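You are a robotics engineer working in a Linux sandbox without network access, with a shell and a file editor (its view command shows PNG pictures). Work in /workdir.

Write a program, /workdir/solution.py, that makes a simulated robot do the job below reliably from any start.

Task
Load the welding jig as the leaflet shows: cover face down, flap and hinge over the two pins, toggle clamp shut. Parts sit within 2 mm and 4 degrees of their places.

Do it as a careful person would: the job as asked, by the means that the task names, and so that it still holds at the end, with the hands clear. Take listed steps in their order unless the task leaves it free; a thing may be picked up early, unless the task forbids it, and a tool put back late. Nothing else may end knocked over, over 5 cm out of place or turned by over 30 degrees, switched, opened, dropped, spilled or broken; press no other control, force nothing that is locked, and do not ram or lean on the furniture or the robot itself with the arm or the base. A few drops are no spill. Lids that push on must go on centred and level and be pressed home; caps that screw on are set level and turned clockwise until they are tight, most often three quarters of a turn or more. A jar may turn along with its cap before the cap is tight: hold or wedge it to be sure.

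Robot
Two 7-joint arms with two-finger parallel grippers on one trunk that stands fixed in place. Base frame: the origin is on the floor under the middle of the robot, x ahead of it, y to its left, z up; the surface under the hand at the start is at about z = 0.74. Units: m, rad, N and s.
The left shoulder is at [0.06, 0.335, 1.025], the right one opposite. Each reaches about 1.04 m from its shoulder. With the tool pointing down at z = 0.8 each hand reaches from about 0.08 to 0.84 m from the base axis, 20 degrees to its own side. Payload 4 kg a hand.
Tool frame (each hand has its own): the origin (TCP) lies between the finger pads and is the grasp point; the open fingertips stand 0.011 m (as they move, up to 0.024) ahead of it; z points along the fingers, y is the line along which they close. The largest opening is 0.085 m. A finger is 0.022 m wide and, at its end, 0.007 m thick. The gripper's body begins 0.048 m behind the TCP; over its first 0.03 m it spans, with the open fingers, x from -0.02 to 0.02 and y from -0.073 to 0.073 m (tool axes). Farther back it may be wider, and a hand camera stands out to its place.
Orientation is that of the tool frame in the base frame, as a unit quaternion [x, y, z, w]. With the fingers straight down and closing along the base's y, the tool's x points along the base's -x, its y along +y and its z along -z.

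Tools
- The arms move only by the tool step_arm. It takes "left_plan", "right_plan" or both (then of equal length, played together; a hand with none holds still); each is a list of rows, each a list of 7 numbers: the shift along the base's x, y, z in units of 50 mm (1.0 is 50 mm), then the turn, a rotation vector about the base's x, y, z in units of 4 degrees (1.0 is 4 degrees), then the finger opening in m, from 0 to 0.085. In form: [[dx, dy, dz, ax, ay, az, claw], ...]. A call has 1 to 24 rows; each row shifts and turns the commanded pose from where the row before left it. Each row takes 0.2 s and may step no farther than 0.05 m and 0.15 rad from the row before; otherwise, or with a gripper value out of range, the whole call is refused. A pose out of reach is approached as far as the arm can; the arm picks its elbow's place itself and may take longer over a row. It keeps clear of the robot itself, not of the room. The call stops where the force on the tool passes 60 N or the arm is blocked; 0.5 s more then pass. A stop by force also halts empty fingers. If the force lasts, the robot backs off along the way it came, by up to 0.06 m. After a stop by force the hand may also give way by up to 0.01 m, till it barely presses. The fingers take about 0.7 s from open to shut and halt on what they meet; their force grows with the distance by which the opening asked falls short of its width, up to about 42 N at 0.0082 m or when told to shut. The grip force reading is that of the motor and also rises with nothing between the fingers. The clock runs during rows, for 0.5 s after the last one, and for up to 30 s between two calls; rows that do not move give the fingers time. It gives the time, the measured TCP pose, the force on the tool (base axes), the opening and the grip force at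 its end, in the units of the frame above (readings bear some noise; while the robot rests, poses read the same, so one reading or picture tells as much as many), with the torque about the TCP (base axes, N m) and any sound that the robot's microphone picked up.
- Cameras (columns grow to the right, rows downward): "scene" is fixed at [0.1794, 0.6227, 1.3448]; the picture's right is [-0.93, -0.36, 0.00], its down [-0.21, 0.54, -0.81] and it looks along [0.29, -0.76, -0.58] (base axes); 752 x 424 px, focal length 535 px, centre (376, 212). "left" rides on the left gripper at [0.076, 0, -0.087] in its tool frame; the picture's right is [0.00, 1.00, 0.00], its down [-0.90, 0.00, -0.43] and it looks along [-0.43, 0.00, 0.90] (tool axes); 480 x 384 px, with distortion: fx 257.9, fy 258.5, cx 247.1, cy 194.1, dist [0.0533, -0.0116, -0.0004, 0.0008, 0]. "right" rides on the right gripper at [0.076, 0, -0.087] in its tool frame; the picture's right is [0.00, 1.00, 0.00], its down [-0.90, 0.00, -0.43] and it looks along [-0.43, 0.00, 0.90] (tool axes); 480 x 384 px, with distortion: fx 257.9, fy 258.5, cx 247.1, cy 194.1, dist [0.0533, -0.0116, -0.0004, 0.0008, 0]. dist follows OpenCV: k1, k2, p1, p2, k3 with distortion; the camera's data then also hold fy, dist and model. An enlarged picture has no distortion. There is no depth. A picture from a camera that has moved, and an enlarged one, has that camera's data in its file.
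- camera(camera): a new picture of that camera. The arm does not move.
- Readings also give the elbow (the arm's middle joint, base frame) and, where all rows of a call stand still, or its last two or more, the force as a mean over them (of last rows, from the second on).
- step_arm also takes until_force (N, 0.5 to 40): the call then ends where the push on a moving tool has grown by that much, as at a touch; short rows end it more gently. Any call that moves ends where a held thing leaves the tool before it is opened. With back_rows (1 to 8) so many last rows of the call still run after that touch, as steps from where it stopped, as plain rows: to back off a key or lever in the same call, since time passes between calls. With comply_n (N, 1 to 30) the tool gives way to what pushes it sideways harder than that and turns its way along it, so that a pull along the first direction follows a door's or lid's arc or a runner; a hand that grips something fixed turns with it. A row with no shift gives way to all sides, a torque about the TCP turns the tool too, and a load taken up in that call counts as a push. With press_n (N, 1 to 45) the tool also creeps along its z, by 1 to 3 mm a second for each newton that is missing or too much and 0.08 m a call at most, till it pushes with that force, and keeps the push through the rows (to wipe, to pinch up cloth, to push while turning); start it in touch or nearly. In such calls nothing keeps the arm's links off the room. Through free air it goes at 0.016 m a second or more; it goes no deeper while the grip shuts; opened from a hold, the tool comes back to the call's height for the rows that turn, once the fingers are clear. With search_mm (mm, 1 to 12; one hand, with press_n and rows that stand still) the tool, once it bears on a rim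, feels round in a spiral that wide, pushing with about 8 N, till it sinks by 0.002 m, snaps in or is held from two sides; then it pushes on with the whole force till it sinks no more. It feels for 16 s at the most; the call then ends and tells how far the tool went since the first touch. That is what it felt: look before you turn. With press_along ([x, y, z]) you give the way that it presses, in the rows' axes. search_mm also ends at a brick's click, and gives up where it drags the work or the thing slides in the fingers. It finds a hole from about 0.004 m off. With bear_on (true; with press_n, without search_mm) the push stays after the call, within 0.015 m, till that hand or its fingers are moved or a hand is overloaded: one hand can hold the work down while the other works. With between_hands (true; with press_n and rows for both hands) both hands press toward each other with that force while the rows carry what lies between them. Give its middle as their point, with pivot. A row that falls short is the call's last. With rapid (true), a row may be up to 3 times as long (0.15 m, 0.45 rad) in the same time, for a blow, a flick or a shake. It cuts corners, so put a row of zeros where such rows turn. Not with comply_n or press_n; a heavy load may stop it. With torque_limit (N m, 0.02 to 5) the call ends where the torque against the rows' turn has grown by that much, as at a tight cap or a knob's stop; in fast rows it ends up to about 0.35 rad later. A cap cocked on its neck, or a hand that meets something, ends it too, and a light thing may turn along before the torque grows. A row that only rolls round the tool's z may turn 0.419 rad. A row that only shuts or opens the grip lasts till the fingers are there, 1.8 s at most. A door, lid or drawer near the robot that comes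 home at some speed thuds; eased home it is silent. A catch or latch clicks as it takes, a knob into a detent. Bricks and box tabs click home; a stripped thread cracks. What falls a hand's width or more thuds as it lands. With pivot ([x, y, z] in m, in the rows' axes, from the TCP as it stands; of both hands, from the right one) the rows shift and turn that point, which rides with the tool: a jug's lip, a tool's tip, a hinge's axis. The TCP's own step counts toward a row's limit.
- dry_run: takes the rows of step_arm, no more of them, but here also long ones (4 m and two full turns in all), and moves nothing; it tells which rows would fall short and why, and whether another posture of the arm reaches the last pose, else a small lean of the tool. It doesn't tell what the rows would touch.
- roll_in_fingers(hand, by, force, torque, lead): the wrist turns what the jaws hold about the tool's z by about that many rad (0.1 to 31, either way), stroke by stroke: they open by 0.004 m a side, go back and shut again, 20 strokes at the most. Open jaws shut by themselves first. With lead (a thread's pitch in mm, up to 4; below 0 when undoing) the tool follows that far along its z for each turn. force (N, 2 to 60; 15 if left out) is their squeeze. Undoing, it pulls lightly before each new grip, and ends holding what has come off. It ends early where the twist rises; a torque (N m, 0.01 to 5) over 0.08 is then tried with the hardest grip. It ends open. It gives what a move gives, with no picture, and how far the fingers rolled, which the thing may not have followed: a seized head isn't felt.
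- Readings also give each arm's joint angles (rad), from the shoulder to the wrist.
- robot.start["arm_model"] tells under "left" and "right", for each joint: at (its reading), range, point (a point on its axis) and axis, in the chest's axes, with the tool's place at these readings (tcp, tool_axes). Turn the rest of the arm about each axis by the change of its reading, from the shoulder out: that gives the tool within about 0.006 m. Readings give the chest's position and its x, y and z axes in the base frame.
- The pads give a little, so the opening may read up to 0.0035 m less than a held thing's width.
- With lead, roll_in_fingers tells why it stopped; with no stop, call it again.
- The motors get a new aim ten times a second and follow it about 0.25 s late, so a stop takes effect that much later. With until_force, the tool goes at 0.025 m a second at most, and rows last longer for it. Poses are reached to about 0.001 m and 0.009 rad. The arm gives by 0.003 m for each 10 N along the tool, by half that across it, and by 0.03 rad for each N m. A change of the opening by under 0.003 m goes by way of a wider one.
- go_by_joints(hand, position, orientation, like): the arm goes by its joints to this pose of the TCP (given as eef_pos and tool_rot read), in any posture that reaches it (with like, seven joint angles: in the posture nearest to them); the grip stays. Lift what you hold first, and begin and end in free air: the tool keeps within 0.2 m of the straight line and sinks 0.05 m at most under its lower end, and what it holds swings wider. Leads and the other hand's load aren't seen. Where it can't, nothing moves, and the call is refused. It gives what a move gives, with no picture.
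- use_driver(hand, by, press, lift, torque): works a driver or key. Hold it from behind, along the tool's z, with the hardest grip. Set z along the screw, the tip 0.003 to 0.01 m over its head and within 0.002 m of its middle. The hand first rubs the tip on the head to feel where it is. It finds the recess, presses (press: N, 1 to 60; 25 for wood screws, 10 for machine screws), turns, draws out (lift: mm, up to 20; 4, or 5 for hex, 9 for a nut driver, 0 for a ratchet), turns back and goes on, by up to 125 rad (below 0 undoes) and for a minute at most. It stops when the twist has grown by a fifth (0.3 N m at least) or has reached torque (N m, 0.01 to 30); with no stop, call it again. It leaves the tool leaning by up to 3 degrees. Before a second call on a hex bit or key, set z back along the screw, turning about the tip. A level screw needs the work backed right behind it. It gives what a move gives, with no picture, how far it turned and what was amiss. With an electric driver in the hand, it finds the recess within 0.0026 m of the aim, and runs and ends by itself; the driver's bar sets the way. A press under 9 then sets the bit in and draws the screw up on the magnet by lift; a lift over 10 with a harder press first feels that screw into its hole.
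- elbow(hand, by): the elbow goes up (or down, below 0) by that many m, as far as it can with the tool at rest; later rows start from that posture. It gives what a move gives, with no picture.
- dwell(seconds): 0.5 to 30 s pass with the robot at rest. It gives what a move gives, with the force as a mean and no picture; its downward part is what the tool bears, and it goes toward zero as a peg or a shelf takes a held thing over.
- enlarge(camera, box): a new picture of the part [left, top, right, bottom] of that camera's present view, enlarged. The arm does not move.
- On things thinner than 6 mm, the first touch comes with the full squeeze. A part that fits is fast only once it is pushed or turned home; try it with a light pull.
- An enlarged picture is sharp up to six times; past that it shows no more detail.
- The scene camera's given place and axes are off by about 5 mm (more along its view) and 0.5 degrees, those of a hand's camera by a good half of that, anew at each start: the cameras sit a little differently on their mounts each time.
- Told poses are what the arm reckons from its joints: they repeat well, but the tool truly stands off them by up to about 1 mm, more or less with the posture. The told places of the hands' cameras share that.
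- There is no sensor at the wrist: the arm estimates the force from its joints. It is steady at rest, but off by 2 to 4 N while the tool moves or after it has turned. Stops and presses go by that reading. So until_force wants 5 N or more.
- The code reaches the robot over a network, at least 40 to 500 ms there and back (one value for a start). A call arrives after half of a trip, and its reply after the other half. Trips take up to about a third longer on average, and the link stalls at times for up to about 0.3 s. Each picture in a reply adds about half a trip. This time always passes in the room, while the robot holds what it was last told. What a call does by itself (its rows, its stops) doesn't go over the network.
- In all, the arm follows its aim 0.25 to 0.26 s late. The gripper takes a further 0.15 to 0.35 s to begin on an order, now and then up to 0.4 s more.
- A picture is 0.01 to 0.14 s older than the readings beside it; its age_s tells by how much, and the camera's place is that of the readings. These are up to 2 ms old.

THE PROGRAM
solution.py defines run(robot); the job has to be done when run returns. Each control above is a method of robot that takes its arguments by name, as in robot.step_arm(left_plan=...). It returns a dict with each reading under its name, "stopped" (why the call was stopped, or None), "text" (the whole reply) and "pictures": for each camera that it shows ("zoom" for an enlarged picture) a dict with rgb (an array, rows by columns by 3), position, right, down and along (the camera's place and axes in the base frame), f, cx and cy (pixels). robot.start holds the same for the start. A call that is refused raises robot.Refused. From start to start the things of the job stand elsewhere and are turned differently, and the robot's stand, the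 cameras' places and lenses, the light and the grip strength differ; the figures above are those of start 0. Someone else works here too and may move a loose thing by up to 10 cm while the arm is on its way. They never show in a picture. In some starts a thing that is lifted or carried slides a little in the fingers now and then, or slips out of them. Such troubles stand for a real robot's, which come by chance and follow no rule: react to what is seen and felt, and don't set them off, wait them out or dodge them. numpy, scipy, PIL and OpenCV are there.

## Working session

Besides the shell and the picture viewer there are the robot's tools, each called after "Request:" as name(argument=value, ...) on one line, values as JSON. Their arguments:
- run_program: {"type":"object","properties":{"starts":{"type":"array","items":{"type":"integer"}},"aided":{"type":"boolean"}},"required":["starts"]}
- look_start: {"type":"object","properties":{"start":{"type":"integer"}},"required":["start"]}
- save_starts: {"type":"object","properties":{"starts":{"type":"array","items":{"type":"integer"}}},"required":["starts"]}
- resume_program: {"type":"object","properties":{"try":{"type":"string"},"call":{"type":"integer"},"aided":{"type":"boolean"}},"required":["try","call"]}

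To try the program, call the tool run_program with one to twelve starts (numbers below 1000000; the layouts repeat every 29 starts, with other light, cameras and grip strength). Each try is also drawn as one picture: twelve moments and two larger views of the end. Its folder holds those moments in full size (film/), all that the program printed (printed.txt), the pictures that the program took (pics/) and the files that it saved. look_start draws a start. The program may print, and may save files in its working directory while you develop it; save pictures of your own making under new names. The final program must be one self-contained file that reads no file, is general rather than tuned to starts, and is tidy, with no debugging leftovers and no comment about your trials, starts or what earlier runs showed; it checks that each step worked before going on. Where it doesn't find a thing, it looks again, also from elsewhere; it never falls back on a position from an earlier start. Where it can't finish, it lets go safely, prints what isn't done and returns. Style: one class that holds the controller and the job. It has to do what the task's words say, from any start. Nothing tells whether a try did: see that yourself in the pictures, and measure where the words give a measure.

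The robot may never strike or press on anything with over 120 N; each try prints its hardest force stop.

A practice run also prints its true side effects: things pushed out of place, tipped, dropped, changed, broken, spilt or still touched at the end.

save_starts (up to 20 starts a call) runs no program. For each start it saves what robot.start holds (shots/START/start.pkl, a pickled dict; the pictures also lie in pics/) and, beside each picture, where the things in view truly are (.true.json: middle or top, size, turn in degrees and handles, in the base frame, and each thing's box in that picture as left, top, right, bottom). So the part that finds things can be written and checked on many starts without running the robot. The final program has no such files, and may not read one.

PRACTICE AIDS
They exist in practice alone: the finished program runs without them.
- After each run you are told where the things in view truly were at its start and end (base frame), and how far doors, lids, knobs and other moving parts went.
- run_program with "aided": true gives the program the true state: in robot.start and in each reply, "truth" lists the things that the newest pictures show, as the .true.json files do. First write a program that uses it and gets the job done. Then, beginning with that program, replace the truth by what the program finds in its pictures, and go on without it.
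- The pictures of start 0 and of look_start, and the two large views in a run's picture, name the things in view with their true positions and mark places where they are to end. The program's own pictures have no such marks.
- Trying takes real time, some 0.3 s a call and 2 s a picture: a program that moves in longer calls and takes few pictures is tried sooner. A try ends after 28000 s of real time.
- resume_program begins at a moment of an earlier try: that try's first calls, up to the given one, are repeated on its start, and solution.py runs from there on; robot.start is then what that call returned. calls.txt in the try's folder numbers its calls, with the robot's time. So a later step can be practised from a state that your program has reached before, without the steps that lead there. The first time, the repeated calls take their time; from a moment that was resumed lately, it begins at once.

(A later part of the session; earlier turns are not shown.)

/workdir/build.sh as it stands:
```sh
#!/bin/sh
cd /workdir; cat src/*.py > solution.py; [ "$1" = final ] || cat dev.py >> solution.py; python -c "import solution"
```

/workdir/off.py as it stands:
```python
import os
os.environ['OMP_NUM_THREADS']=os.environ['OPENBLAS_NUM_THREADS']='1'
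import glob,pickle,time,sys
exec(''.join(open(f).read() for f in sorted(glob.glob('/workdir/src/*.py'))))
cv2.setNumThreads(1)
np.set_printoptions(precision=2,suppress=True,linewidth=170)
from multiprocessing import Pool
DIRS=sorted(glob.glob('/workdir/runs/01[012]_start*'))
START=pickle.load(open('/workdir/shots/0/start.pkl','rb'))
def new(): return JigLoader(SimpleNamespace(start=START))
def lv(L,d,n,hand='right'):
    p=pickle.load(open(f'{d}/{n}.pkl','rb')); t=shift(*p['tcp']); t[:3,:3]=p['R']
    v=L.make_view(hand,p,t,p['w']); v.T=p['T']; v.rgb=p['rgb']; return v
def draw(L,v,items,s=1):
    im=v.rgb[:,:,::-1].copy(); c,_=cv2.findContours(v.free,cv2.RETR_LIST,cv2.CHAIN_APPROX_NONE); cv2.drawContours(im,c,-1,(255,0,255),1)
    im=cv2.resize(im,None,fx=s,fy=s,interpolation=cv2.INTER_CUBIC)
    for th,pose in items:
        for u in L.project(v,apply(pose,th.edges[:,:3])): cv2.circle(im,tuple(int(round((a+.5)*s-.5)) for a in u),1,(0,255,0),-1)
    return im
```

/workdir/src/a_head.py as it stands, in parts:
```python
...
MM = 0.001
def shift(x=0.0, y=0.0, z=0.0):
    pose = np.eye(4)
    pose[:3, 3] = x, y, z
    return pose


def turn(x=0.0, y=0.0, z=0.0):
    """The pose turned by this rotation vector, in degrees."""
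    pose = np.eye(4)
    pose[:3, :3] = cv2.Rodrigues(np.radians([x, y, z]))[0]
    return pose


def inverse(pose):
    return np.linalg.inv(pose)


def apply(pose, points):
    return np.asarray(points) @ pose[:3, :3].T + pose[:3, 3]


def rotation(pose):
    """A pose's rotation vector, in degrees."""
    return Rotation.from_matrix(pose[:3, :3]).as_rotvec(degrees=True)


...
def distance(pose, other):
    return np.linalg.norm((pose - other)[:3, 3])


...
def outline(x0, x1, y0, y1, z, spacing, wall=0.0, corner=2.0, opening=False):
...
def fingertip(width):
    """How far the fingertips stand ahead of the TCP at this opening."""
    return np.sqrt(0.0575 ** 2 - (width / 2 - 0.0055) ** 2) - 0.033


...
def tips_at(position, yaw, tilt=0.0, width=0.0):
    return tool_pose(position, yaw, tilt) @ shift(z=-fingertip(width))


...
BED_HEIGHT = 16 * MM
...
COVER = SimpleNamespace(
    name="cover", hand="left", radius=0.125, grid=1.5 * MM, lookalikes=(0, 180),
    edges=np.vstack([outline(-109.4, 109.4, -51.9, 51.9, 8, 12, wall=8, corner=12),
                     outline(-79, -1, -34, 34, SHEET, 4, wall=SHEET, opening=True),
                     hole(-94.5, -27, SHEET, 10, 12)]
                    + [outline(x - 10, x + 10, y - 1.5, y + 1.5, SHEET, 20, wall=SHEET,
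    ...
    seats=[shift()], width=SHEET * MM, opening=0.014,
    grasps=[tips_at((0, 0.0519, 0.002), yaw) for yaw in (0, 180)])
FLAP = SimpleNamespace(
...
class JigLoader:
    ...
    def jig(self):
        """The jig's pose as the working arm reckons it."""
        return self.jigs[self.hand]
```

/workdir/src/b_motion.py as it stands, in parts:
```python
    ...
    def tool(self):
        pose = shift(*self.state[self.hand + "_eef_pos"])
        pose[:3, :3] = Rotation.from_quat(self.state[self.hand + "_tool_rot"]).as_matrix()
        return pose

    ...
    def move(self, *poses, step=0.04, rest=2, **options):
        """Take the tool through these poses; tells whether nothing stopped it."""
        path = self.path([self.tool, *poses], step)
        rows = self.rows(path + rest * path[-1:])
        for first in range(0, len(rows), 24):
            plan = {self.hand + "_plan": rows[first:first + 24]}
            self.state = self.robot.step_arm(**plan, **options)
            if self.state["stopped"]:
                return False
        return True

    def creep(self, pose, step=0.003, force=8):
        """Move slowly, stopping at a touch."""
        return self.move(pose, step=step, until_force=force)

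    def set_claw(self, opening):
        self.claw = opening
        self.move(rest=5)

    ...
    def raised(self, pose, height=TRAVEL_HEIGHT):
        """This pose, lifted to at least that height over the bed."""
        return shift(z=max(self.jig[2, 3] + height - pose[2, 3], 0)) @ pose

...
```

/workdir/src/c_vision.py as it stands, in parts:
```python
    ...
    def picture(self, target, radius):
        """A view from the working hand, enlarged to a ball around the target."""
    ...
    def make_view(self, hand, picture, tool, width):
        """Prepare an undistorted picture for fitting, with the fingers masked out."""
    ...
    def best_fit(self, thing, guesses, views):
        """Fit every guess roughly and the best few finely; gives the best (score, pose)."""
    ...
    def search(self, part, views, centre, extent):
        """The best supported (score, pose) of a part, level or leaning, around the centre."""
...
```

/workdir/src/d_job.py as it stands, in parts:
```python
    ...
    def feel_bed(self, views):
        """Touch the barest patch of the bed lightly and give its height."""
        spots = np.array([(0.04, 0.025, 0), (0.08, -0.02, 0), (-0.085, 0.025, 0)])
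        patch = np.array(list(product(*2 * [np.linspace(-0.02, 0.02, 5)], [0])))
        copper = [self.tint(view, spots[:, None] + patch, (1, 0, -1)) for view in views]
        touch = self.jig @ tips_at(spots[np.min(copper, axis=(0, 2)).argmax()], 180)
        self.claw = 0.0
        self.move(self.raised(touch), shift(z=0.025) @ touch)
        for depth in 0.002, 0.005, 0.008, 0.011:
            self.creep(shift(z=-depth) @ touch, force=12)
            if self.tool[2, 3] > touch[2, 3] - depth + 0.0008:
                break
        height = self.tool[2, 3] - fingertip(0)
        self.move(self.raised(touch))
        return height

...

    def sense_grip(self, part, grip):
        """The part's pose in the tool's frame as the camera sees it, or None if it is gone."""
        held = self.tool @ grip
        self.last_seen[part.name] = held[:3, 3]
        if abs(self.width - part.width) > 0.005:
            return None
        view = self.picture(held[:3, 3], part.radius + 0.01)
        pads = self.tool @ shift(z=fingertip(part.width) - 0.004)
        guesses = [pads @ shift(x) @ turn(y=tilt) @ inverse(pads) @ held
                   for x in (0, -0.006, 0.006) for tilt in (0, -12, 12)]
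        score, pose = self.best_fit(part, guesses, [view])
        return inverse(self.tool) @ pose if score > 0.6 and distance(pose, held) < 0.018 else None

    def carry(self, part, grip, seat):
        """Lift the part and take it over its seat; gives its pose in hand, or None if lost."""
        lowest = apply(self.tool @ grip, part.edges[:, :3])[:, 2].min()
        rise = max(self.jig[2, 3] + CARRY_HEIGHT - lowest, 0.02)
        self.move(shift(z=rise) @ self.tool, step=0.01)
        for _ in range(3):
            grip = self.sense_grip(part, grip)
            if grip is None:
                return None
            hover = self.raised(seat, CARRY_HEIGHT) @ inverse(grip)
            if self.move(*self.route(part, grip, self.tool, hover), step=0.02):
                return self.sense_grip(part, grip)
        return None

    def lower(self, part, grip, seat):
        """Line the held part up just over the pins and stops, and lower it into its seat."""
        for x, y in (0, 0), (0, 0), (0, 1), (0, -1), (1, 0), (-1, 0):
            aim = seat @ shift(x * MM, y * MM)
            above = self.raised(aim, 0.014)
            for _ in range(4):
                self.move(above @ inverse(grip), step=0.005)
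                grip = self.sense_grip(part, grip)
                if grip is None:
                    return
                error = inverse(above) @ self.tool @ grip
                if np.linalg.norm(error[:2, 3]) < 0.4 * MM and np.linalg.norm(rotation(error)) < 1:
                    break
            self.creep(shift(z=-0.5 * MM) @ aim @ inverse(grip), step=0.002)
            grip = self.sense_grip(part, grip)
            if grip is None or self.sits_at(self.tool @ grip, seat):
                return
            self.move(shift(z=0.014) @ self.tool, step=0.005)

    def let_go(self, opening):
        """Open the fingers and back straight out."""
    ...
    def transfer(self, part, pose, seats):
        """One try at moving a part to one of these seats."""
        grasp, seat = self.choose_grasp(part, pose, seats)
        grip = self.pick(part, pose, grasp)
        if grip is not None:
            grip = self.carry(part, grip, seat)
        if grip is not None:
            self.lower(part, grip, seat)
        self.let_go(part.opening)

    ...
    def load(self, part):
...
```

```bash
cd /workdir && cat >> off.py <<'E'
def rv(d,n):
    L=new(); a,L.mount,L.jigs=pickle.load(open(f'{d}/view{int(n):03d}.pkl','rb')); L.hand=a[0]
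    v=L.make_view(*a); v.rgb=a[1]['rgb']; return L,v
def rd(s): return sorted(glob.glob(f'/workdir/runs/*_start{s}'))[-1] if '_' not in str(s) else '/workdir/runs/'+s
E
cat > sv.py <<'E'
from off import *
d=rd(sys.argv[1]); ims=[]
for n in sys.argv[2:]:
    L,v=rv(d,n); im=cv2.resize(draw(L,v,[]),(480,384)); cv2.putText(im,n,(8,20),0,0.6,(0,255,255),1); ims.append(im)
c=min(3,len(ims)) if len(ims)!=4 else 2
while len(ims)%c: ims.append(0*ims[0])
cv2.imwrite('v/a.png',np.vstack([np.hstack(ims[i:i+c]) for i in range(0,len(ims),c)]))
E
python sv.py 4 18 19; grep -n 'sense_grip' -B1 runs/013_start4/log.txt | cut -c1-120 | head -30; cat runs/013_start4/calls.txt | sed -n '20,26p' | cut -c1-200
```

```text
76-105 best_fit cover -> (0.5566, J<[  6.7 177.5  31. ] h0.4 [  4.3 -11.9]>)
77:105 sense_grip cover -> None
--
102-130 best_fit cover -> (0.5372, J<[  6.1 180.   30.6] h-0.1 [  3.9 -10.5]>)
103:130 sense_grip cover -> None
--
128-156 best_fit cover -> (0.5593, J<[ -0.1 181.   25.6] h0.3 [ 0.3 10.1]>)
129:156 sense_grip cover -> None
--
154-182 best_fit cover -> (0.5259, J<[  7.2 185.6  29.4] h0.2 [  4.6 -11.1]>)
155:182 sense_grip cover -> None
--
180-208 best_fit cover -> (0.514, J<[  5.5 187.6  26.8] h0.9 [  3.  -14.2]>)
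181:208 sense_grip cover -> None
--
206-235 best_fit cover -> (0.5405, J<[  1.8 189.4  27.6] h0.0 [ 3.8 12.5]>)
207:235 sense_grip cover -> None
--
232-261 best_fit cover -> (0.537, J<[ -2.3 194.8  25.4] h-0.4 [  1.8 -14.1]>)
233:261 sense_grip cover -> None
20 49.4 s step_arm
21 49.5 s enlarge
22 53.4 s step_arm
23 53.5 s enlarge
24 57.2 s step_arm
25 60.7 s step_arm
26 60.8 s enlarge
```

View /workdir/v/a.png

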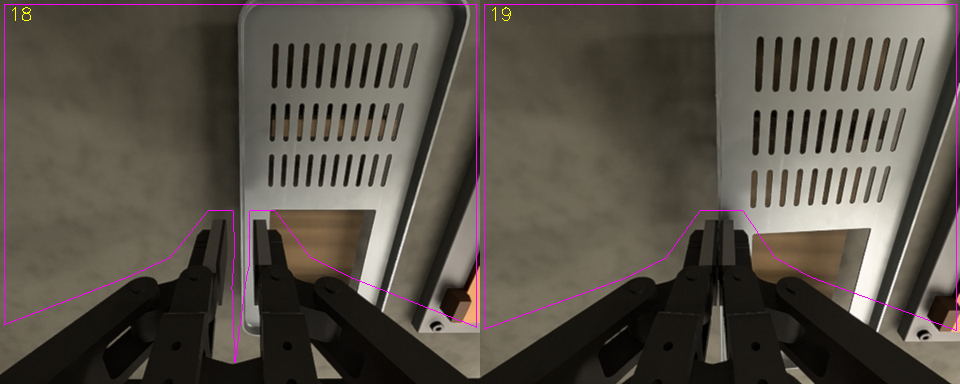

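```bash
cd /workdir && cat > t9.py <<'E'
from off import *
for n in (19,23,27):
    L,v=rv(rd(4),n); held=v.tool@inverse(COVER.grasps[1]); pads=v.tool@shift(z=0.021)
    for r in range(0,24,3):
        s,p=L.best_fit(COVER,[pads@turn(x=r)@inverse(pads)@held],[v]); e=inverse(held)@p
        print(n,r,round(s,2),(apply(e,(0,.052,.005))-(0,.052,.005))*1000,rotation(e))
E
python t9.py
```

```text
19 0 0.5 [-3.22 -4.19 -4.81] [ 0.7  -3.45  2.82]
19 3 0.54 [ 0.99 -0.2   2.6 ] [ 7.09  0.32 -0.74]
19 6 0.9 [-0.64  1.34 -0.2 ] [5.27 0.44 0.2 ]
19 9 0.91 [-0.64  1.35 -0.24] [5.22 0.42 0.2 ]
19 12 0.51 [0.26 1.9  5.16] [12.9   0.38 -1.13]
19 15 0.48 [-0.08  0.78  5.65] [16.92  0.7  -1.07]
19 18 0.43 [-1.22 -2.45  7.53] [23.38  0.42  1.31]
19 21 0.39 [-1.98  0.1   0.87] [20.55 -2.35  1.75]
23 0 0.45 [-2.62 -4.17 -4.12] [ 0.28 -2.48  2.8 ]
23 3 0.9 [-0.17  1.33 -0.4 ] [3.8  0.23 0.32]
23 6 0.9 [-0.15  1.34 -0.06] [4.17 0.14 0.3 ]
23 9 0.51 [0.84 1.54 6.44] [12.07  1.57 -1.02]
23 12 0.54 [0.57 1.28 6.77] [13.84  1.07 -0.82]
23 15 0.49 [0.61 1.5  6.67] [16.93 -0.06 -1.29]
23 18 0.42 [-0.37 -1.41  7.48] [22.46  0.06  0.67]
23 21 0.44 [-1.19 -0.59  2.17] [22.6  -2.86  1.68]
27 0 0.46 [-2.85 -3.86 -3.37] [ 0.55 -3.22  2.64]
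27 3 0.56 [ 0.17 -0.48  2.43] [ 6.41  0.14 -0.4 ]
27 6 0.92 [-0.91  1.31  0.28] [4.71 0.59 0.31]
27 9 0.9 [-0.97  1.32  0.99] [5.5  0.27 0.31]
27 12 0.52 [-0.19  1.86  5.07] [12.58  0.22 -1.03]
27 15 0.5 [-1.16 -0.85  4.48] [15.68  0.43  0.96]
27 18 0.42 [-1.66 -1.2   1.11] [20.65 -3.08  1.07]
27 21 0.45 [-2.36  0.89 -2.12] [20.09 -4.23  1.56]
```

```bash
cd /workdir && cat > ed.py <<'E'
import glob
def sub(a,b):
    hit=[f for f in glob.glob('/workdir/src/*.py') if a in open(f).read()]
    assert len(hit)==1 and open(hit[0]).read().count(a)==1,(hit,a)
    s=open(hit[0]).read(); open(hit[0],'w').write(s.replace(a,b))
def method(name,text):
    import re
    for f in glob.glob('/workdir/src/*.py'):
        s=open(f).read(); i=s.find(f'    def {name}(')
        if i>=0:
            m=re.compile(r'\n\n(    def |    @|    # ---|\ndef )').search(s,i); j=m.start()+2 if m else len(s)
            open(f,'w').write(s[:i]+(text.strip('\n')+'\n\n' if text else '')+s[j:]); return
    raise KeyError(name)
E
python - <<'E'
from ed import *
sub('''    edges=np.vstack([outline(-109.4, 109.4, -51.9, 51.9, 8, 12, wall=8, corner=12),''','''    edges=np.vstack([outline(-109.4, 109.4, -51.9, 51.9, 8, 8, wall=8, corner=12),''')
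sub("tips_at((0, 0.0519, 0.002), yaw)","tips_at((0, 0.0515, 0.002), yaw)")
sub('''        for depth in 0.002, 0.005, 0.008, 0.011:
            self.creep(shift(z=-depth) @ touch, force=12)
            if self.tool[2, 3] > touch[2, 3] - depth + 0.0008:
''','''        for depth in np.arange(3, 14, 2) * MM:
            self.creep(shift(z=-depth) @ touch, force=12)
            if self.tool[2, 3] > touch[2, 3] - depth + 2 * MM:
''')
method('sense_grip','''
    def sense_grip(self, part, grip):
        """The part's pose in the tool's frame as the camera sees it, or None if it is gone."""
        held = self.tool @ grip
        self.last_seen[part.name] = held[:3, 3]
        if abs(self.width - part.width) > 0.005:
            return None
        view = self.picture(held[:3, 3], part.radius + 0.01)
        score, pose = self.best_fit(part, [held], [view])
        if score < 0.8:
            pads = self.tool @ shift(z=fingertip(part.width) - 0.004)
            slips = product((0, -0.006, 0.006), (0, 0.003), range(-14, 15, 7), range(0, 10, 2))
            guesses = [pads @ shift(x, 0, z) @ turn(y=tilt) @ turn(x=sag * grip[1, 1])
                       @ inverse(pads) @ held for x, z, tilt, sag in slips]
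            score, pose = self.best_fit(part, guesses, [view])
        return inverse(self.tool) @ pose if score > 0.6 and distance(pose, held) < 0.018 else None
''')
method('let_go','''
    def set_down(self):
        """Lower whatever may still be between the fingers until it rests on something."""
        if self.width > self.claw + 0.5 * MM:
            drop = self.tool[2, 3] - fingertip(self.width) - self.jig[2, 3] + BED_HEIGHT
            self.creep(shift(z=-drop) @ self.tool)

    def let_go(self, opening):
        """Open the fingers and back straight out."""
        self.set_claw(opening)
        back = self.tool @ shift(z=-0.1)
        self.move(self.tool @ shift(z=-0.02), step=0.007, rest=0)
        self.move(back, self.raised(back), rest=0)
''')
sub('''            grip = self.carry(part, grip, seat)
        if grip is not None:
            self.lower(part, grip, seat)
''','''            grip = self.carry(part, grip, seat)
            if grip is None or not self.lower(part, grip, seat):
                self.set_down()
''')
sub('''                if grip is None:
                    return
                error''','''                if grip is None:
                    return False
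                error''')
sub('''                return
            self.move(shift(z=0.014) @ self.tool, step=0.005)
''','''                return True
            self.move(shift(z=0.014) @ self.tool, step=0.005)
        return False
''')
E
./build.sh
```

```text
(no output)
```

Request:
run_program(starts=[4])

```text
start 4: the program ran to its end; ended at 361 s after 246 calls; force stops 0; side effects: none; picture: runs/014_start4/film.png
truly, at the start (base frame, m): pressed cover middle [0.481, 0.215, 0.764], turned 90.0 degrees; tabbed flap middle [0.343, -0.186, 0.748], turned 1.0 degrees; flat hinge middle [0.531, -0.165, 0.759], turned -90.0 degrees; toggle clamp middle [0.441, -0.065, 0.829], turned to 95.0 degrees (shut 0.0, open 95.0); water tube middle [0.563, -0.365, 0.783], turned -90.0 degrees; copper shank middle [0.639, -0.365, 0.783], turned -90.0 degrees; electrode cap middle [0.551, -0.455, 0.752], turned -90.0 degrees; leaflet middle [0.788, 0.105, 0.873], turned -94.0 degrees
truly, at the end (base frame, m): pressed cover middle [0.482, 0.04, 0.76], turned 90.0 degrees; tabbed flap middle [0.441, 0.04, 0.764], turned -90.0 degrees; flat hinge middle [0.441, 0.009, 0.76], turned -90.0 degrees; water tube middle [0.563, -0.365, 0.783], turned -90.0 degrees; electrode cap middle [0.551, -0.455, 0.752], turned -90.0 degrees; copper shank middle [0.639, -0.365, 0.783], turned -90.0 degrees; red work t-shirt middle [0.48, 0.709, 0.784], its own corners (two of the hem, then the upper outer ends) [[0.469, 0.779, 0.741], [0.473, 0.568, 0.749], [0.419, 0.656, 0.741], [0.43, 0.694, 0.741]], the middle of its top edge [0.408, 0.639, 0.741], 13% lying open
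truly, parts that move: toggle clamp turns from 0 (shut) to 95 (open) degrees: 95 at the start, 0.1 to 95 on the way, 0.1 at the end
The jig is loaded and clamped.
t361 cpu31 transfers [2, 2, 1] inspects 11 stops 6 unreach 21
```

```bash
cd /workdir && cat > lg.sh <<'E'
#!/bin/sh
# lg.sh START FROM TO [pattern-to-drop]
d=$(ls -d /workdir/runs/*_start$1 | tail -1)
awk -v a=$2 -v b=$3 '$1=="view"{v=$2;next} $1>=a&&$1<=b{print (v?"["v"] ":"") $0; v=""}' $d/log.txt | grep -Ev "${4:-reaches|is_seated}" | sed -E 's/ +/ /g; s/\[ /[/g; s/ \]/]/g; s/-> True //' | cut -c1-${W:-190}
E
chmod +x lg.sh; ./lg.sh 4 100 290 'reaches|is_seated|inspect|best_fit|choose' | grep -E 'STOP|UNREACH|sense|==|route|pick' | head -70
```

```text
100 pick cover J<[-0.1 175.5 4.] h-0.1 [-0.1 -0.7]> v<[0. 51.5 26.2] h180.0 [0. -0.]> -> v<[-1.1 51.6 26.7] h-179.6 [-0.3 -0.3]>
102 sense_grip cover -> v<[-1. 50.4 31.9] h179.8 [-4.9 0.4]>
102 route cover v<[-1. 50.4 31.9] h179.8 [-4.9 0.4]> Jv<[0.1 226.8 51.] h-179.7 [0.3 0.8]> Jv<[1. 52.9 52.5] h179.7 [4.9 0.4]> -> (Jv<[1. 52.9 52.5] h179.7 [4.9 0.4]>)
 106 move Jv<[1. 52.9 52.5] h179.7 [4.9 0.4]> -> False err [-0.5 0.4 1.] [-0.1 0.2 -0.2] F[0.9, 0.1, -0.9] w0.0 STOP stopped in row 11 (left hand): the held thing left the tool; the commande
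106 sense_grip cover -> None
111 == locate cover
123 == transfer cover J<[-0.5 36.9 6.2] h-0.4 [7. -0.7]>
135 pick cover J<[-0.5 36.9 6.2] h-0.4 [7. -0.7]> v<[0. 51.5 26.2] h180.0 [0. -0.]> -> v<[0.5 50.7 26.5] h-179.9 [0. 0.2]>
137 sense_grip cover -> v<[0.2 50.2 31.1] h179.7 [-4.3 0.2]>
137 route cover v<[0.2 50.2 31.1] h179.7 [-4.3 0.2]> Jv<[-1.2 84.1 61.1] h179.8 [-7.1 0.9]> Jv<[-0.1 52.4 52.2] h179.7 [4.3 0.2]> -> (Jv<[-0.1 52.4 52.2] h179.7 [4.3 0.2]>)
138 sense_grip cover -> v<[0.3 50.3 31.1] h179.8 [-5.7 0.4]>
138 == lower cover v<[0.3 50.3 31.1] h179.8 [-5.7 0.4]>
140 sense_grip cover -> v<[0.3 50. 30.7] h179.8 [-5.8 0.5]>
141 sense_grip cover -> v<[0.3 50.1 31.3] h179.9 [-5.9 0.5]>
144 sense_grip cover -> v<[0. 50. 31.1] h-179.9 [-6.2 0.1]>
149 == locate cover
154 == locate flap
165 == transfer flap J<[-136.3 -226.4 -15.1] h90.7 [-0.1 -0.1]>
179 pick flap J<[-136.3 -226.4 -15.1] h90.7 [-0.1 -0.1]> v<[0. 26. 28.2] h180.0 [0. -0.]> -> v<[-0.6 26.1 28.5] h180.0 [-0.3 0.3]>
180 sense_grip flap -> v<[-1.9 25.9 28.4] h-179.6 [-0.7 0.3]>
180 route flap v<[-1.9 25.9 28.4] h-179.6 [-0.7 0.3]> Jv<[-162.5 -227.1 51.9] h-89.3 [0.3 0.3]> Jv<[-38.4 26.3 53.1] h-179.6 [0.7 0.3]> -> (Jv<[-150. -20. 53.1] h-179.6 [0.7 0.3]>, Jv<[-38.4
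 186 move Jv<[-150. -20. 53.1] h-179.6 [0.7 0.3]> Jv<[-38.4 26.3 53.1] h-179.6 [0.7 0.3]> -> False err [-0.4 0.5 -0.2] [-0. 0.1 0.4] F[0.1, -2.1, 0.5] w0.0 STOP stopped in row 21 (right hand
186 sense_grip flap -> v<[-2.4 27.8 21.5] h177.8 [1.2 -6.2]>
186 route flap v<[-2.4 27.8 21.5] h177.8 [1.2 -6.2]> Jv<[-38.8 26.8 52.9] h-179.2 [0.7 0.2]> Jv<[-34.2 27.2 46.6] h177.7 [-0.9 -6.2]> -> (Jv<[-34.2 27.2 46.6] h177.7 [-0.9 -6.2]>)
188 sense_grip flap -> v<[-10.1 31.3 20.2] h175.0 [5.7 -13.3]>
188 == lower flap v<[-10.1 31.3 20.2] h175.0 [5.7 -13.3]>
190 sense_grip flap -> v<[-12.8 32.5 23.1] h174.9 [9.3 -29.3]>
192 sense_grip flap -> v<[-5.8 36.3 25.5] h173.9 [17.4 -41.6]>
195 sense_grip flap -> v<[-4.6 38.3 29.3] h175.2 [15.8 -54.2]>
197 sense_grip flap -> v<[-5.9 37.9 29.5] h175.2 [15.8 -54.]>
 198 move Jv<[-3. 26.9 14.9] h163.2 [-5.4 -55.9]> -> False err [1.8 0.9 18.] [-0.5 -0.6 -0.1] F[-0.1, 0.1, 1.3] w0.0 STOP stopped in row 3 (right hand): the force on the tool changed by as m
198 sense_grip flap -> v<[-6.2 37.5 29.9] h175.8 [14. -54.9]>
202 sense_grip flap -> v<[-0.7 38.3 31.1] h175.7 [14.7 -56.2]>
204 sense_grip flap -> v<[-0.7 39.9 32.1] h176.1 [14.2 -56.6]>
205 sense_grip flap -> v<[-0.9 41.3 32.8] h176.4 [13.9 -56.8]>
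 206 move Jv<[-2.5 31.1 34.1] h165.2 [-4.7 -58.3]> err [-1.8 -3.2 0.4] [-0.4 -2. -1.5] F[-2.1, -1.9, 5.9] w0.0 UNREACH
206 sense_grip flap -> v<[-0.7 41.8 33.8] h176.3 [14.1 -57.]>
 208 move Jv<[-1.4 31.2 20.2] h165.0 [-4.6 -58.5]> -> False err [-0.9 -1.9 14.4] [-0.7 -3.1 -2.] F[0.1, -0.4, 1.0] w0.0 STOP stopped in row 4 (right hand): the force on the tool changed by a
208 sense_grip flap -> v<[-3.1 41. 35.] h177.9 [11.2 -56.7]>
 210 move Jv<[-1.6 33.5 33.6] h168.6 [-4.5 -57.6]> err [-3.9 -4.4 11.] [-0.1 -1.8 -4.2] F[1.8, 0.1, 0.1] w0.0 UNREACH
210 sense_grip flap -> v<[-5.4 40.6 33.8] h175.2 [15.4 -55.1]>
 212 move Jv<[1.1 29.6 31.6] h163.5 [-4.9 -56.9]> err [-4.3 -1. 6.8] [0. -0.8 0.3] F[2.2, -0.3, 0.5] w0.0 UNREACH
212 sense_grip flap -> v<[-5.8 39.9 34.7] h176.0 [14.8 -55.4]>
214 sense_grip flap -> v<[-6.5 41.7 34.] h177.5 [12.6 -56.5]>
 215 move Jv<[0.5 33.1 30.6] h167.1 [-4.9 -57.7]> err [-3.8 -4.8 4.2] [-0. -1.6 -3.3] F[2.2, -0.7, 2.4] w0.0 UNREACH
215 sense_grip flap -> v<[-7. 42.3 34.] h179.2 [10.3 -57.2]>
 216 move Jv<[-0.9 35.8 15.6] h170.1 [-4.9 -57.8]> -> False err [-2.5 -8. 18.5] [0.1 -2.1 -5.8] F[-0.5, 0.9, 0.2] w0.0 STOP stopped in row 4 (right hand): the force on the tool changed by as
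216 sense_grip flap -> v<[-8. 42.8 34.1] h-179.4 [9.1 -56.3]>
 219 move Jv<[-1.7 35.3 30.3] h172.1 [-5.4 -56.8]> err [-3.4 -7.7 17.6] [0.1 -0.6 -7.2] F[-1.5, 2.1, -1.2] w0.0 UNREACH
219 sense_grip flap -> v<[-7.7 42.4 35.] h-178.8 [8.7 -57.1]>
 220 move Jv<[-1.3 35.1 30.8] h172.6 [-5.6 -57.4]> err [-5.1 -7.3 17.] [-0.2 -1.2 -7.8] F[-1.0, 2.6, -1.5] w0.0 UNREACH
220 sense_grip flap -> v<[-3.2 42.9 30.4] h179.8 [10.8 -56.6]>
 222 move Jv<[-5.9 34.8 32.2] h170.0 [-5.7 -57.3]> err [-1.8 -6.7 13.3] [-0.3 -1.2 -4.7] F[-1.4, 2.4, -0.8] w0.0 UNREACH
222 sense_grip flap -> v<[-3.8 44.8 30.6] h-179.4 [9.6 -56.8]>
 223 move Jv<[-6.2 37.5 32.1] h171.5 [-5.7 -57.3]> err [-2.8 -9.3 12.7] [0. -0.7 -5.6] F[-1.4, 2.1, -0.3] w0.0 UNREACH
223 sense_grip flap -> v<[-3.6 45.2 30.8] h-177.0 [10. -57.6]>
 224 move Jv<[-6.5 37.7 19.2] h172.4 [-7.6 -57.9]> err [-4. -9.3 22.1] [-1.7 -1.4 -6.1] F[-0.8, -1.2, -0.6] w0.0 UNREACH
224 sense_grip flap -> v<[-5.4 44.8 31.5] h-177.9 [9.1 -57.]>
 226 move Jv<[-4.4 38.8 31.9] h172.7 [-6.5 -57.3]> err [-6.5 -10.2 20.7] [-0.5 -1. -5.9] F[-0.4, -0.9, 0.4] w0.0 UNREACH
226 sense_grip flap -> v<[-4.9 45.4 31.9] h-176.5 [9.8 -57.5]>
 227 move Jv<[-4.3 38.9 33.5] h172.8 [-7.9 -57.8]> err [-7.4 -9.2 19.] [-1.7 -1.6 -6.] F[-0.3, -0.5, 0.7] w0.0 UNREACH
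227 sense_grip flap -> v<[-6.5 44.8 32.7] h-177.5 [8.9 -57.]>
 228 move Jv<[-3.1 38.9 31.8] h173.2 [-6.7 -57.2]> err [-9.1 -10. 18.6] [-0.3 -1.3 -5.8] F[-0.6, -0.6, 0.4] w0.0 UNREACH
228 sense_grip flap -> v<[-6.5 46.6 32.6] h-177.1 [8.3 -56.9]>
 229 move Jv<[-3.5 41.2 32.] h173.9 [-6.7 -57.1]> err [-9.7 -11.5 17.5] [-0.3 -1.2 -6.6] F[-0.2, -0.9, 0.9] w0.0 UNREACH
229 sense_grip flap -> v<[-7.4 46.3 33.5] h-176.9 [8.1 -56.9]>
 231 move Jv<[-2.6 40.9 17.3] h174.3 [-6.7 -57.1]> err [-10.7 -11.3 28.4] [0.1 -1.5 -6.5] F[0.1, -0.6, -0.8] w0.0 UNREACH
231 sense_grip flap -> v<[-9.1 43.8 34.9] h-176.2 [7.7 -56.7]>
 233 move Jv<[-3.3 38.8 31.3] h175.0 [-7.1 -56.8]> err [-10.9 -8.8 27.7] [-0.3 -1. -7.1] F[-0.9, -0.5, -0.9] w0.0 UNREACH
233 sense_grip flap -> v<[-8.8 43.5 35.2] h-174.7 [8.9 -57.3]>
```

View /workdir/runs/014_start4/film.png

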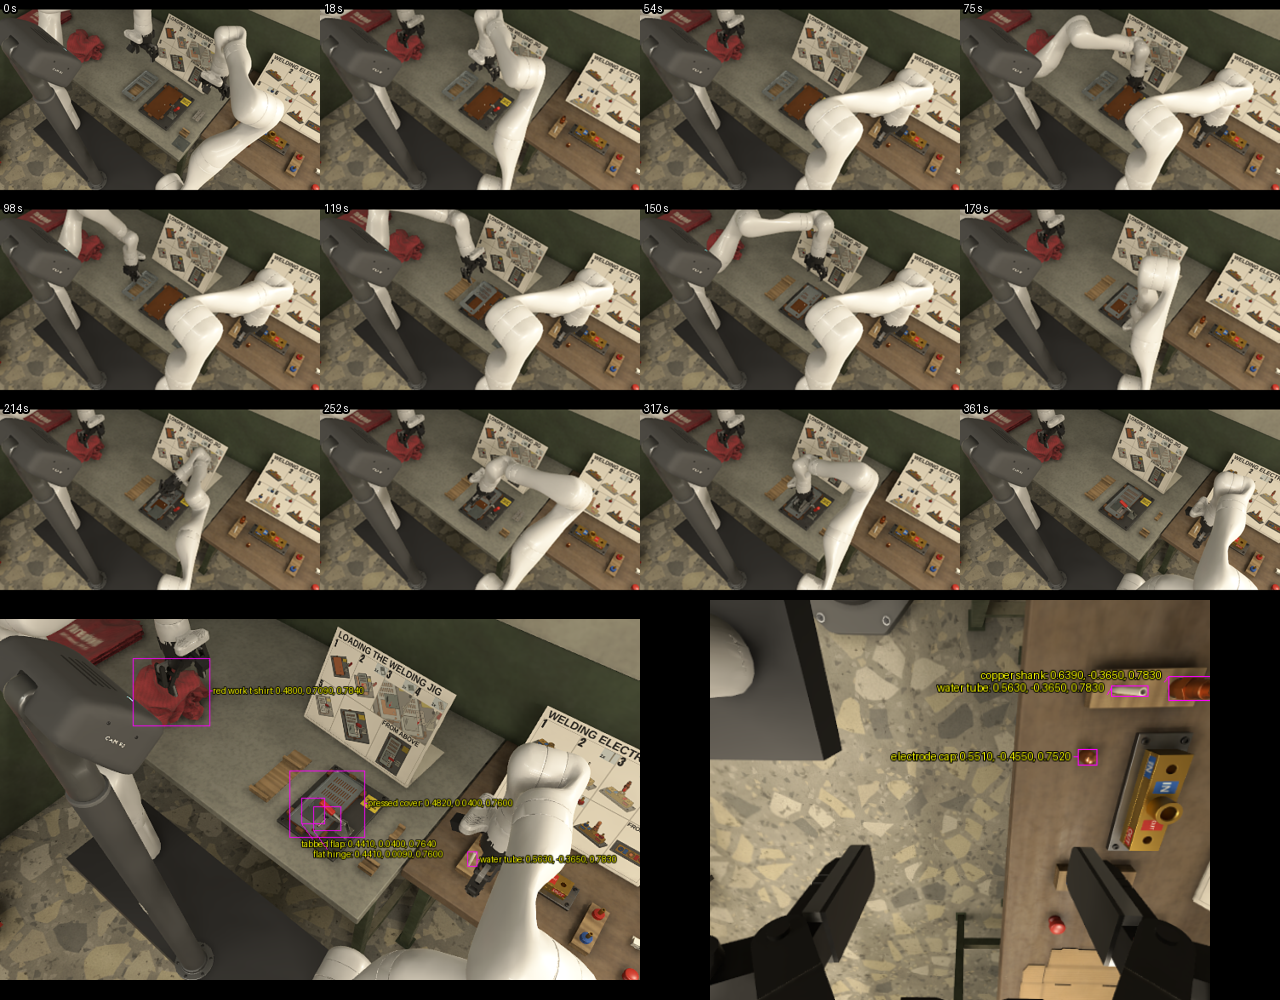

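```bash
cd /workdir && grep 'left the tool' runs/014_start4/log.txt | sed 's/.*STOP//' ; ./lg.sh 4 140 154; ./lg.sh 4 179 186 'route|best'; ./lg.sh 4 245 400 'reaches|is_seated|choose|route|inspect'
```

```text
 stopped in row 11 (left hand): the held thing left the tool; the commanded pose is now the measured one 
 stopped in row 21 (right hand): the held thing left the tool; the commanded pose is now the measured one 
 stopped in row 1 (right hand): the held thing left the tool; the commanded pose is now the measured one 
[27] 140 move Jv<[-0.3 53.1 40.] h179.7 [5.7 0.5]> err [0.6 -0. 0.2] [0.3 -0. -0.2] F[-0.4, -0.1, -0.4] w0.0016 
[28] 140 best_fit cover -> (0.8584, J<[0.4 0.5 14.3] h-0.2 [0.5 0.]>)
140 sense_grip cover -> v<[0.3 50. 30.7] h179.8 [-5.8 0.5]>
 141 move Jv<[-0.4 52.9 39.5] h179.8 [5.8 0.5]> err [-0.3 -0.1 0.5] [-0.1 0. 0.3] F[-0.5, -0.8, -0.1] w0.0016 
[29] 141 best_fit cover -> (0.889, J<[0.1 -0.3 14.1] h0.2 [-0.1 0.1]>)
141 sense_grip cover -> v<[0.3 50.1 31.3] h179.9 [-5.9 0.5]>
 144 move Jv<[-0.5 53. 25.5] h179.9 [5.9 0.5]> err [0.2 -0.1 0.3] [-0.1 -0. 0.2] F[-1.5, 2.0, -0.5] w0.0016 
[30] 144 best_fit cover -> (0.88, J<[0.1 -0. 0.1] h0.1 [0.2 -0.5]>)
144 sense_grip cover -> v<[0. 50. 31.1] h-179.9 [-6.2 0.1]>
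 146 move F[-1.9, 2.0, -0.6] w0.014 
 147 move Jv<[-0.6 54.8 44.8] h179.4 [6. 0.6]> err [-0. -0.2 0.3] [-0. 0. 0.1] F[-0.8, 1.1, -1.0] w0.014 
 149 move Jv<[-1.4 63.1 124.4] h179.4 [6. 0.6]> Jv<[-1.4 63.1 160.] h179.4 [6. 0.6]> err [-0.4 -0.2 0.7] [-0. -0.1 0.1] F[-0.3, 0.0, -0.3] w0.014 
149 == locate cover
 150 move Jv<[69.3 -12.4 180.] h169.9 [0. -5.]> err [-0.3 0.3 -1.1] [-0.1 0.3 -0.1] F[1.0, -1.6, -0.2] w0.0851 
[31] 154 move Jv<[0.5 13.8 180.] h89.9 [0. 20.]> err [-0.1 -0.4 0.8] [0. -0.2 0.4] F[0.7, -1.6, -2.0] w0.0851 
[32] 154 best_fit cover -> (0.8331, J<[0.3 -0.2 0.3] h-0.2 [0.9 0.1]>)
154 best_fit cover -> (0.8335, J<[0.3 -0.2 0.3] h-0.2 [1. 0.]>)
154 inspect cover [481.5 40.8 755.2] 0.025 -> (0.8335, J<[0.3 -0.2 0.3] h-0.2 [1. 0.]>)
154 == locate flap
[35] 179 move F[-0.4, -0.2, -1.3] w0.0012 
179 pick flap J<[-136.3 -226.4 -15.1] h90.7 [-0.1 -0.1]> v<[0. 26. 28.2] h180.0 [0. -0.]> -> v<[-0.6 26.1 28.5] h180.0 [-0.3 0.3]>
 180 move Jv<[-162.6 -226.2 52.2] h-89.3 [0.3 0.3]> err [0.1 -0.9 -0.3] [-0. 0. 0.] F[0.2, -0.2, -2.5] w0.0012 
180 sense_grip flap -> v<[-1.9 25.9 28.4] h-179.6 [-0.7 0.3]>
 186 move Jv<[-150. -20. 53.1] h-179.6 [0.7 0.3]> Jv<[-38.4 26.3 53.1] h-179.6 [0.7 0.3]> -> False err [-0.4 0.5 -0.2] [-0. 0.1 0.4] F[0.1, -2.1, 0.5] w0.0 STOP stopped in row 21 (right hand
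186 sense_grip flap -> v<[-2.4 27.8 21.5] h177.8 [1.2 -6.2]>
[68] 246 move Jv<[-7.6 6. 160.] h-169.7 [-0. -5.]> err [0.8 0.1 1.4] [0.1 -0.3 0.1] F[-2.2, -1.9, -2.2] w0.0851 
[69] 250 move Jv<[-61.2 -20.2 160.] h-89.7 [-0. 20.]> err [-0.1 -0.6 0.] [-0.2 0.1 -0.1] F[-2.8, 1.2, -3.8] w0.0851 
[70] 250 best_fit flap -> (0.9577, J<[-85.4 -16.4 9.] h-0.4 [-0.1 0.]>)
250 best_fit flap -> (0.9577, J<[-85.4 -16.4 9.] h-0.4 [-0.1 0.]>)
 252 move Jv<[-85.3 -32.9 160.] h-89.7 [-0. 20.]> err [-1.1 0.4 0.] [0. -0.3 -0.2] F[-2.6, 1.2, -4.4] w0.0851 
[71] 256 move Jv<[-31.7 -6.6 160.] h-169.7 [-0. -5.]> err [0. -0.8 -0.4] [0.4 0.1 0.2] F[-2.8, -1.9, -2.7] w0.0851 
[72] 256 best_fit flap -> (0.9477, J<[-85.6 -16.5 9.2] h-0.4 [0.3 -0.]>)
256 best_fit flap -> (0.9479, J<[-85.6 -16.5 9.2] h-0.4 [0.3 -0.]>)
256 == transfer flap J<[-85.6 -16.5 9.2] h-0.4 [0.3 -0.]>
 258 move Jv<[-85.5 8.8 160.] h179.6 [-0.3 0.]> Jv<[-85.5 8.8 137.6] h179.6 [-0.3 0.]> err [-0.1 0.1 0.4] [-0.2 -0.3 -0.] F[-2.6, -1.5, -2.1] w0.0124 
 262 move Jv<[-85.4 9.1 67.6] h179.6 [-0.3 0.]> err [0.4 -0.4 -0.4] [0. 0. -0.] F[0.4, 0.8, 0.7] w0.0124 
[73] 262 best_fit flap -> (0.9621, J<[-85.1 -16.7 9.9] h-0.4 [1.1 -0.]>)
 266 move Jv<[-85.4 9.3 37.6] h179.6 [-0.3 0.]> err [0.2 0.3 -0.1] [0. 0. -0.] F[0.7, -0.1, -0.9] w0.0124 
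 268 move F[0.4, 0.0, -0.5] w0.0012 
268 pick flap J<[-85.6 -16.5 9.2] h-0.4 [0.3 -0.]> v<[0. 26. 28.2] h180.0 [0. -0.]> -> v<[-0.1 26.3 28.1] h180.0 [0. -0.]>
 269 move Jv<[-85.1 9.7 57.6] h179.5 [-0.3 -0.]> err [-0.4 -0.1 -0.5] [0.1 -0. 0.] F[0.1, -1.4, -2.6] w0.0012 
[74] 269 best_fit flap -> (0.9704, J<[-85.9 -14.5 28.3] h-0.7 [0.5 -0.1]>)
269 sense_grip flap -> v<[-0.2 24.4 28.6] h-179.7 [-0.1 -0.1]>
 271 move Jv<[-39.9 24.4 53.6] h-179.7 [0.1 -0.1]> err [-0. 0.5 0.2] [-0.2 -0.1 -0.3] F[-0.8, -1.1, -0.7] w0.0 
[75] 271 best_fit flap -> (0.6832, J<[-39.2 0.7 25.7] h-2.1 [-9.7 -1.2]>)
271 best_fit flap -> (0.6886, J<[-33.1 0.7 27.1] h-1.1 [-11.2 2.7]>)
271 sense_grip flap -> v<[6.9 24.1 26.9] h-178.9 [10.9 2.7]>
271 == lower flap v<[6.9 24.1 26.9] h-178.9 [10.9 2.7]>
 272 move Jv<[-48.8 18.4 44.5] h-178.3 [-10.9 3.]> -> False err [8.8 6.5 9.5] [-11.1 2.9 -1.4] F[0.5, -1.1, -0.8] w0.0 STOP stopped in row 1 (right hand): the held thing left the tool; the c
[76] 272 best_fit flap -> (0.643, J<[-33.3 0.6 26.9] h-1.1 [-11.6 2.7]>)
272 best_fit flap -> (0.7374, J<[-31. -1.2 24.6] h1.5 [-8.8 -4.]>)
272 sense_grip flap -> v<[9. 26.1 29.6] h178.5 [8.6 -4.]>
 274 move Jv<[-45.9 21.6 47.6] h177.8 [-8.4 -4.2]> err [-0.1 0.3 0.3] [-0.2 -0.2 0.2] F[0.2, 0.2, -0.3] w0.0 
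[77] 274 best_fit flap -> (0.6377, J<[-39.4 0.3 7.2] h-3.1 [3.9 11.9]>)
274 best_fit flap -> (0.8046, J<[-39.1 -0.1 2.7] h0.5 [-1.2 -1.9]>)
274 sense_grip flap -> v<[10.7 28.1 40.9] h178.2 [9.6 -5.7]>
 276 move Jv<[-45.3 21.2 59.8] h177.3 [-9.4 -6.1]> err [0.3 -0.9 -0.6] [0.2 0. 0.] F[1.4, 0.3, -0.3] w0.0 
[78] 276 best_fit flap -> (0.6105, J<[-39.4 0.7 6.9] h2.3 [-8.6 7.2]>)
276 best_fit flap -> (0.7816, J<[-39. -0.1 3.8] h0.0 [0.3 -0.5]>)
276 sense_grip flap -> v<[12.4 29. 50.3] h178.2 [9.5 -6.2]>
 278 move Jv<[-45.5 20.7 69.4] h177.2 [-9.2 -6.6]> err [-0.2 0.1 0.7] [0.1 -0.1 0.1] F[0.0, 0.3, -0.7] w0.0 
[79] 278 best_fit flap -> (0.6215, J<[-39.3 1.1 7.4] h2.6 [-9.8 7.6]>)
278 best_fit flap -> (0.8004, J<[-38.8 0. 4.6] h-0.1 [1.9 -0.3]>)
278 sense_grip flap -> v<[14.7 30.8 60.1] h178.2 [7.7 -6.4]>
 281 move Jv<[-46.6 22.8 64.4] h177.3 [-7.5 -6.7]> err [-0.1 -0.4 -0.8] [-0.1 0.4 -0.2] F[-0.4, -0.3, 1.7] w0.0 
[80] 281 best_fit flap -> (0.9465, J<[-40.1 -0.2 0.5] h-0.1 [-0.1 -0.]>)
281 sense_grip flap -> v<[15. 30.2 58.3] h178.2 [7.8 -6.8]>
 283 move F[-0.6, -0.3, 1.7] w0.012 
 284 move Jv<[-44.3 19.7 83.4] h177.1 [-7.4 -7.1]> err [0.3 -0.1 0.2] [-0. 0. -0.] F[-0.2, -0.8, -0.7] w0.012 
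 285 move Jv<[-35. 9. 162.1] h177.1 [-7.4 -7.1]> Jv<[-35. 9. 162.1] h177.1 [-7.4 -7.1]> err [-0.1 0.7 0.5] [0.1 -0. 0.1] F[-0.3, -1.5, -0.3] w0.012 
285 == locate flap
 287 move Jv<[17.2 10.1 160.] h-169.7 [-0. -5.]> err [0.4 -0.3 0.] [-0.2 -0.2 0.] F[-0.6, -1.6, -0.4] w0.0851 
[81] 291 move Jv<[-40.6 -16.2 160.] h-89.7 [-0. 20.]> err [-0.7 0.7 -0.3] [0.1 0.1 -0.1] F[0.7, 2.5, -0.1] w0.0851 
[82] 291 best_fit flap -> (0.9143, J<[-40.5 0. 0.1] h-0.2 [0.5 -0.]>)
291 best_fit flap -> (0.9146, J<[-40.5 0. 0.1] h-0.2 [0.5 -0.]>)
291 == locate hinge
 294 move Jv<[50.1 -220.7 160.] h-89.7 [-0. 20.]> err [0.4 -0.8 -0.2] [-0.1 0.2 -0.1] F[-0.6, 2.7, -3.0] w0.0851 
[83] 297 move Jv<[106.8 -194.4 160.] h-169.7 [-0. -5.]> err [-0.7 0.4 -0.5] [-0.2 -0.1 0.2] F[-0.6, -2.3, -0.7] w0.0851 
[84] 297 best_fit hinge -> (0.985, J<[50.8 -204. 0.5] h0.0 [-0.2 -0.2]>)
297 best_fit hinge -> (0.9852, J<[50.8 -204. 0.5] h0.0 [-0.2 -0.2]>)
297 == transfer hinge J<[50.8 -204. 0.5] h0.0 [-0.2 -0.2]>
 301 move Jv<[50.4 -199.6 160.] h-90.0 [0.2 -0.2]> Jv<[50.4 -199.6 114.5] h-90.0 [0.2 -0.2]> err [-0.4 0.3 -0.5] [-0.2 0.4 -0.2] F[0.0, 2.4, -1.4] w0.0851 
 305 move Jv<[50.7 -199.8 44.5] h-90.0 [0.2 -0.2]> err [-1.3 0.5 -0.6] [0.2 -0.1 -0.2] F[-0.4, -0.8, 1.2] w0.0851 
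[85] 305 best_fit hinge -> (0.9783, J<[50.6 -204.4 0.4] h-0.0 [0.2 -0.1]>)
 308 move Jv<[50.8 -199.9 14.5] h-90.0 [0.2 -0.2]> err [-0.4 -0.2 0.9] [0.2 -0.1 0.3] F[-0.5, -0.2, 0.1] w0.0851 
 310 move F[-0.1, 0.1, 0.9] w0.0747 
310 pick hinge J<[50.8 -204. 0.5] h0.0 [-0.2 -0.2]> v<[-0. 4. 14.] h-90.0 [-0. -0.]> -> v<[-3.8 0.3 14.9] h-89.7 [0.2 0.1]>
 312 move Jv<[50.5 -200.2 38.9] h-89.7 [0.3 -0.]> err [0.1 -0.7 -0.9] [0. 0. 0.] F[-0.2, 0.5, -2.1] w0.0747 
[86] 312 best_fit hinge -> (0.9904, J<[51.1 -205.2 22.5] h-0.1 [-0. -0.4]>)
312 sense_grip hinge -> v<[-4.3 0.4 15.4] h-89.6 [0. -0.1]>
 317 move Jv<[70. -20. 37.9] h-89.7 [0.3 -0.]> Jv<[-40.4 -26.7 40.4] h-89.6 [-0.1 0.1]> err [0.3 0.1 0.8] [-0.1 0.1 -0.2] F[1.1, 0.3, -1.6] w0.0747 
[87] 317 best_fit hinge -> (0.9787, J<[-39.6 -31. 25.7] h-0.2 [-0.3 0.1]>)
317 sense_grip hinge -> v<[-4.4 0.6 15.5] h-89.6 [0.3 -0.1]>
317 == lower hinge v<[-4.4 0.6 15.5] h-89.6 [0.3 -0.1]>
 318 move Jv<[-40.6 -26.7 29.5] h-89.6 [-0.1 0.3]> err [-0.1 -0.1 -1.1] [-0.2 -0.1 0.3] F[-0.5, 0.2, -0.9] w0.0747 
[88] 318 best_fit hinge -> (0.9924, J<[-40.1 -31.1 13.5] h0.2 [-0.2 -0.]>)
318 sense_grip hinge -> v<[-4.3 0.5 14.9] h-89.5 [0.3 -0.]>
 321 move Jv<[-40.6 -26.8 15.6] h-89.5 [0. 0.3]> err [-0.7 -0.1 1.1] [-0.2 0. -0.] F[0.5, -2.2, 1.0] w0.0747 
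[89] 321 best_fit hinge -> (0.9447, J<[-40.5 -31. 1.5] h0.1 [-0.1 -0.1]>)
321 sense_grip hinge -> v<[-4.2 0.7 15.2] h-89.6 [0.3 -0.1]>
 323 move F[-0.3, 0.2, 0.0] w0.0851 
 324 move Jv<[-41.3 -27. 36.7] h-89.5 [0. 0.2]> err [0.7 0.3 -0.3] [-0. -0. 0.] F[0.7, 0.3, -0.8] w0.0851 
 326 move Jv<[-41.3 -27.2 116.7] h-89.5 [0. 0.2]> Jv<[-41.3 -27.2 160.] h-89.5 [0. 0.2]> err [-0.3 0.3 0.3] [0.2 -0.2 -0.] F[0.5, 1.3, -0.7] w0.0851 
326 == locate hinge
 327 move Jv<[-40.6 -47.2 160.] h-89.7 [-0. 20.]> err [-0.1 0. -0.4] [0.1 -0.1 -0.] F[2.4, 0.3, 0.1] w0.0851 
[90] 331 move Jv<[15.5 -21. 160.] h-169.7 [-0. -5.]> err [-0.3 0.7 -0.3] [0.3 0.2 0.1] F[1.2, -3.2, 1.1] w0.0851 
[91] 331 best_fit hinge -> (0.9471, J<[-40.5 -30.8 1.7] h0.1 [-0.4 -0.2]>)
331 best_fit hinge -> (0.9463, J<[-40.5 -30.8 1.7] h0.1 [-0.3 -0.2]>)
331 == check_jig 
 333 move Jv<[31.4 -10.6 160.] h-169.7 [-0. -5.]> err [0.3 -0.5 -0.3] [-0.1 -0.1 0.1] F[-0.1, -2.9, 1.3] w0.0851 
[92] 337 move Jv<[-19.9 -36.8 160.] h-89.7 [-0. 20.]> err [0.2 0.5 0.1] [0.4 0.1 -0.1] F[0.9, 1.6, 0.6] w0.0851 
[93] 337 best_fit cover -> (0.7835, J<[0.2 0.1 -0.3] h-0.3 [-0. -0.6]>)
337 best_fit flap -> (0.7353, J<[-40.2 0.1 0.5] h-0.6 [-1.4 0.]>)
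337 best_fit hinge -> (0.9266, J<[-40.5 -30.8 1.5] h0.1 [-0.6 -0.3]>)
337 clamp_angle (v92, v93) -> 91
337 == push_clamp 
 339 move Jv<[-40. -154.7 180.] h-90.0 [0. -0.]> err [-0.3 -0.1 0.1] [-0.4 -0.1 0.2] F[1.3, 0.1, 1.0] w0.0 
 343 move Jv<[-40. -154.7 112.2] h-90.0 [0. -0.]> err [-0.2 0.3 -1.2] [0. 0.2 0.2] F[-0.6, 0.1, 0.5] w0.0 
 349 move Jv<[-40. -39. 92.9] h-90.0 [0. -0.]> Jv<[-40. -35.7 87.5] h-90.0 [0. -0.]> err [-1. 0. 0.1] [0. 0.2 -0.5] F[0.2, 0.4, -0.3] w0.0 click 
 351 move Jv<[-41. -35.7 160.] h-90.5 [-0.2 -0.]> err [0.4 -0.2 0.5] [0.1 -0.1 0.1] F[-0.4, -0.2, -2.5] w0.0 
351 == check_jig 
 352 move Jv<[-19.9 -36.8 160.] h-89.7 [-0. 20.]> err [-0. 0.3 -0.4] [0. 0. -0.1] F[0.7, 0.6, -0.9] w0.0851 
[94] 356 move Jv<[31.4 -10.6 160.] h-169.7 [-0. -5.]> err [-0.1 -0.5 -0.8] [-0. 0.3 0.5] F[-0.2, -3.2, 0.9] w0.0851 
[95] 356 best_fit cover -> (0.7409, J<[-0. 0.2 -0.8] h-0.5 [0.3 -0.5]>)
356 best_fit flap -> (0.7043, J<[-40.2 0. 0.6] h-0.2 [-2.1 0.2]>)
356 best_fit hinge -> (0.7257, J<[-40.8 -30.8 1.4] h0.1 [-0.6 0.9]>)
356 clamp_angle (v94, v95) -> -3
 361 move Jv<[31.3 -11.1 294.9] h-169.2 [-0. -5.3]> Jv<[-99. -461.3 294.9] h-89.7 [0. -0.]> err [-0.5 -0.2 0.6] [0.4 -0.2 -0.3] F[-0.1, 0.1, -1.2] w0.0851 
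```

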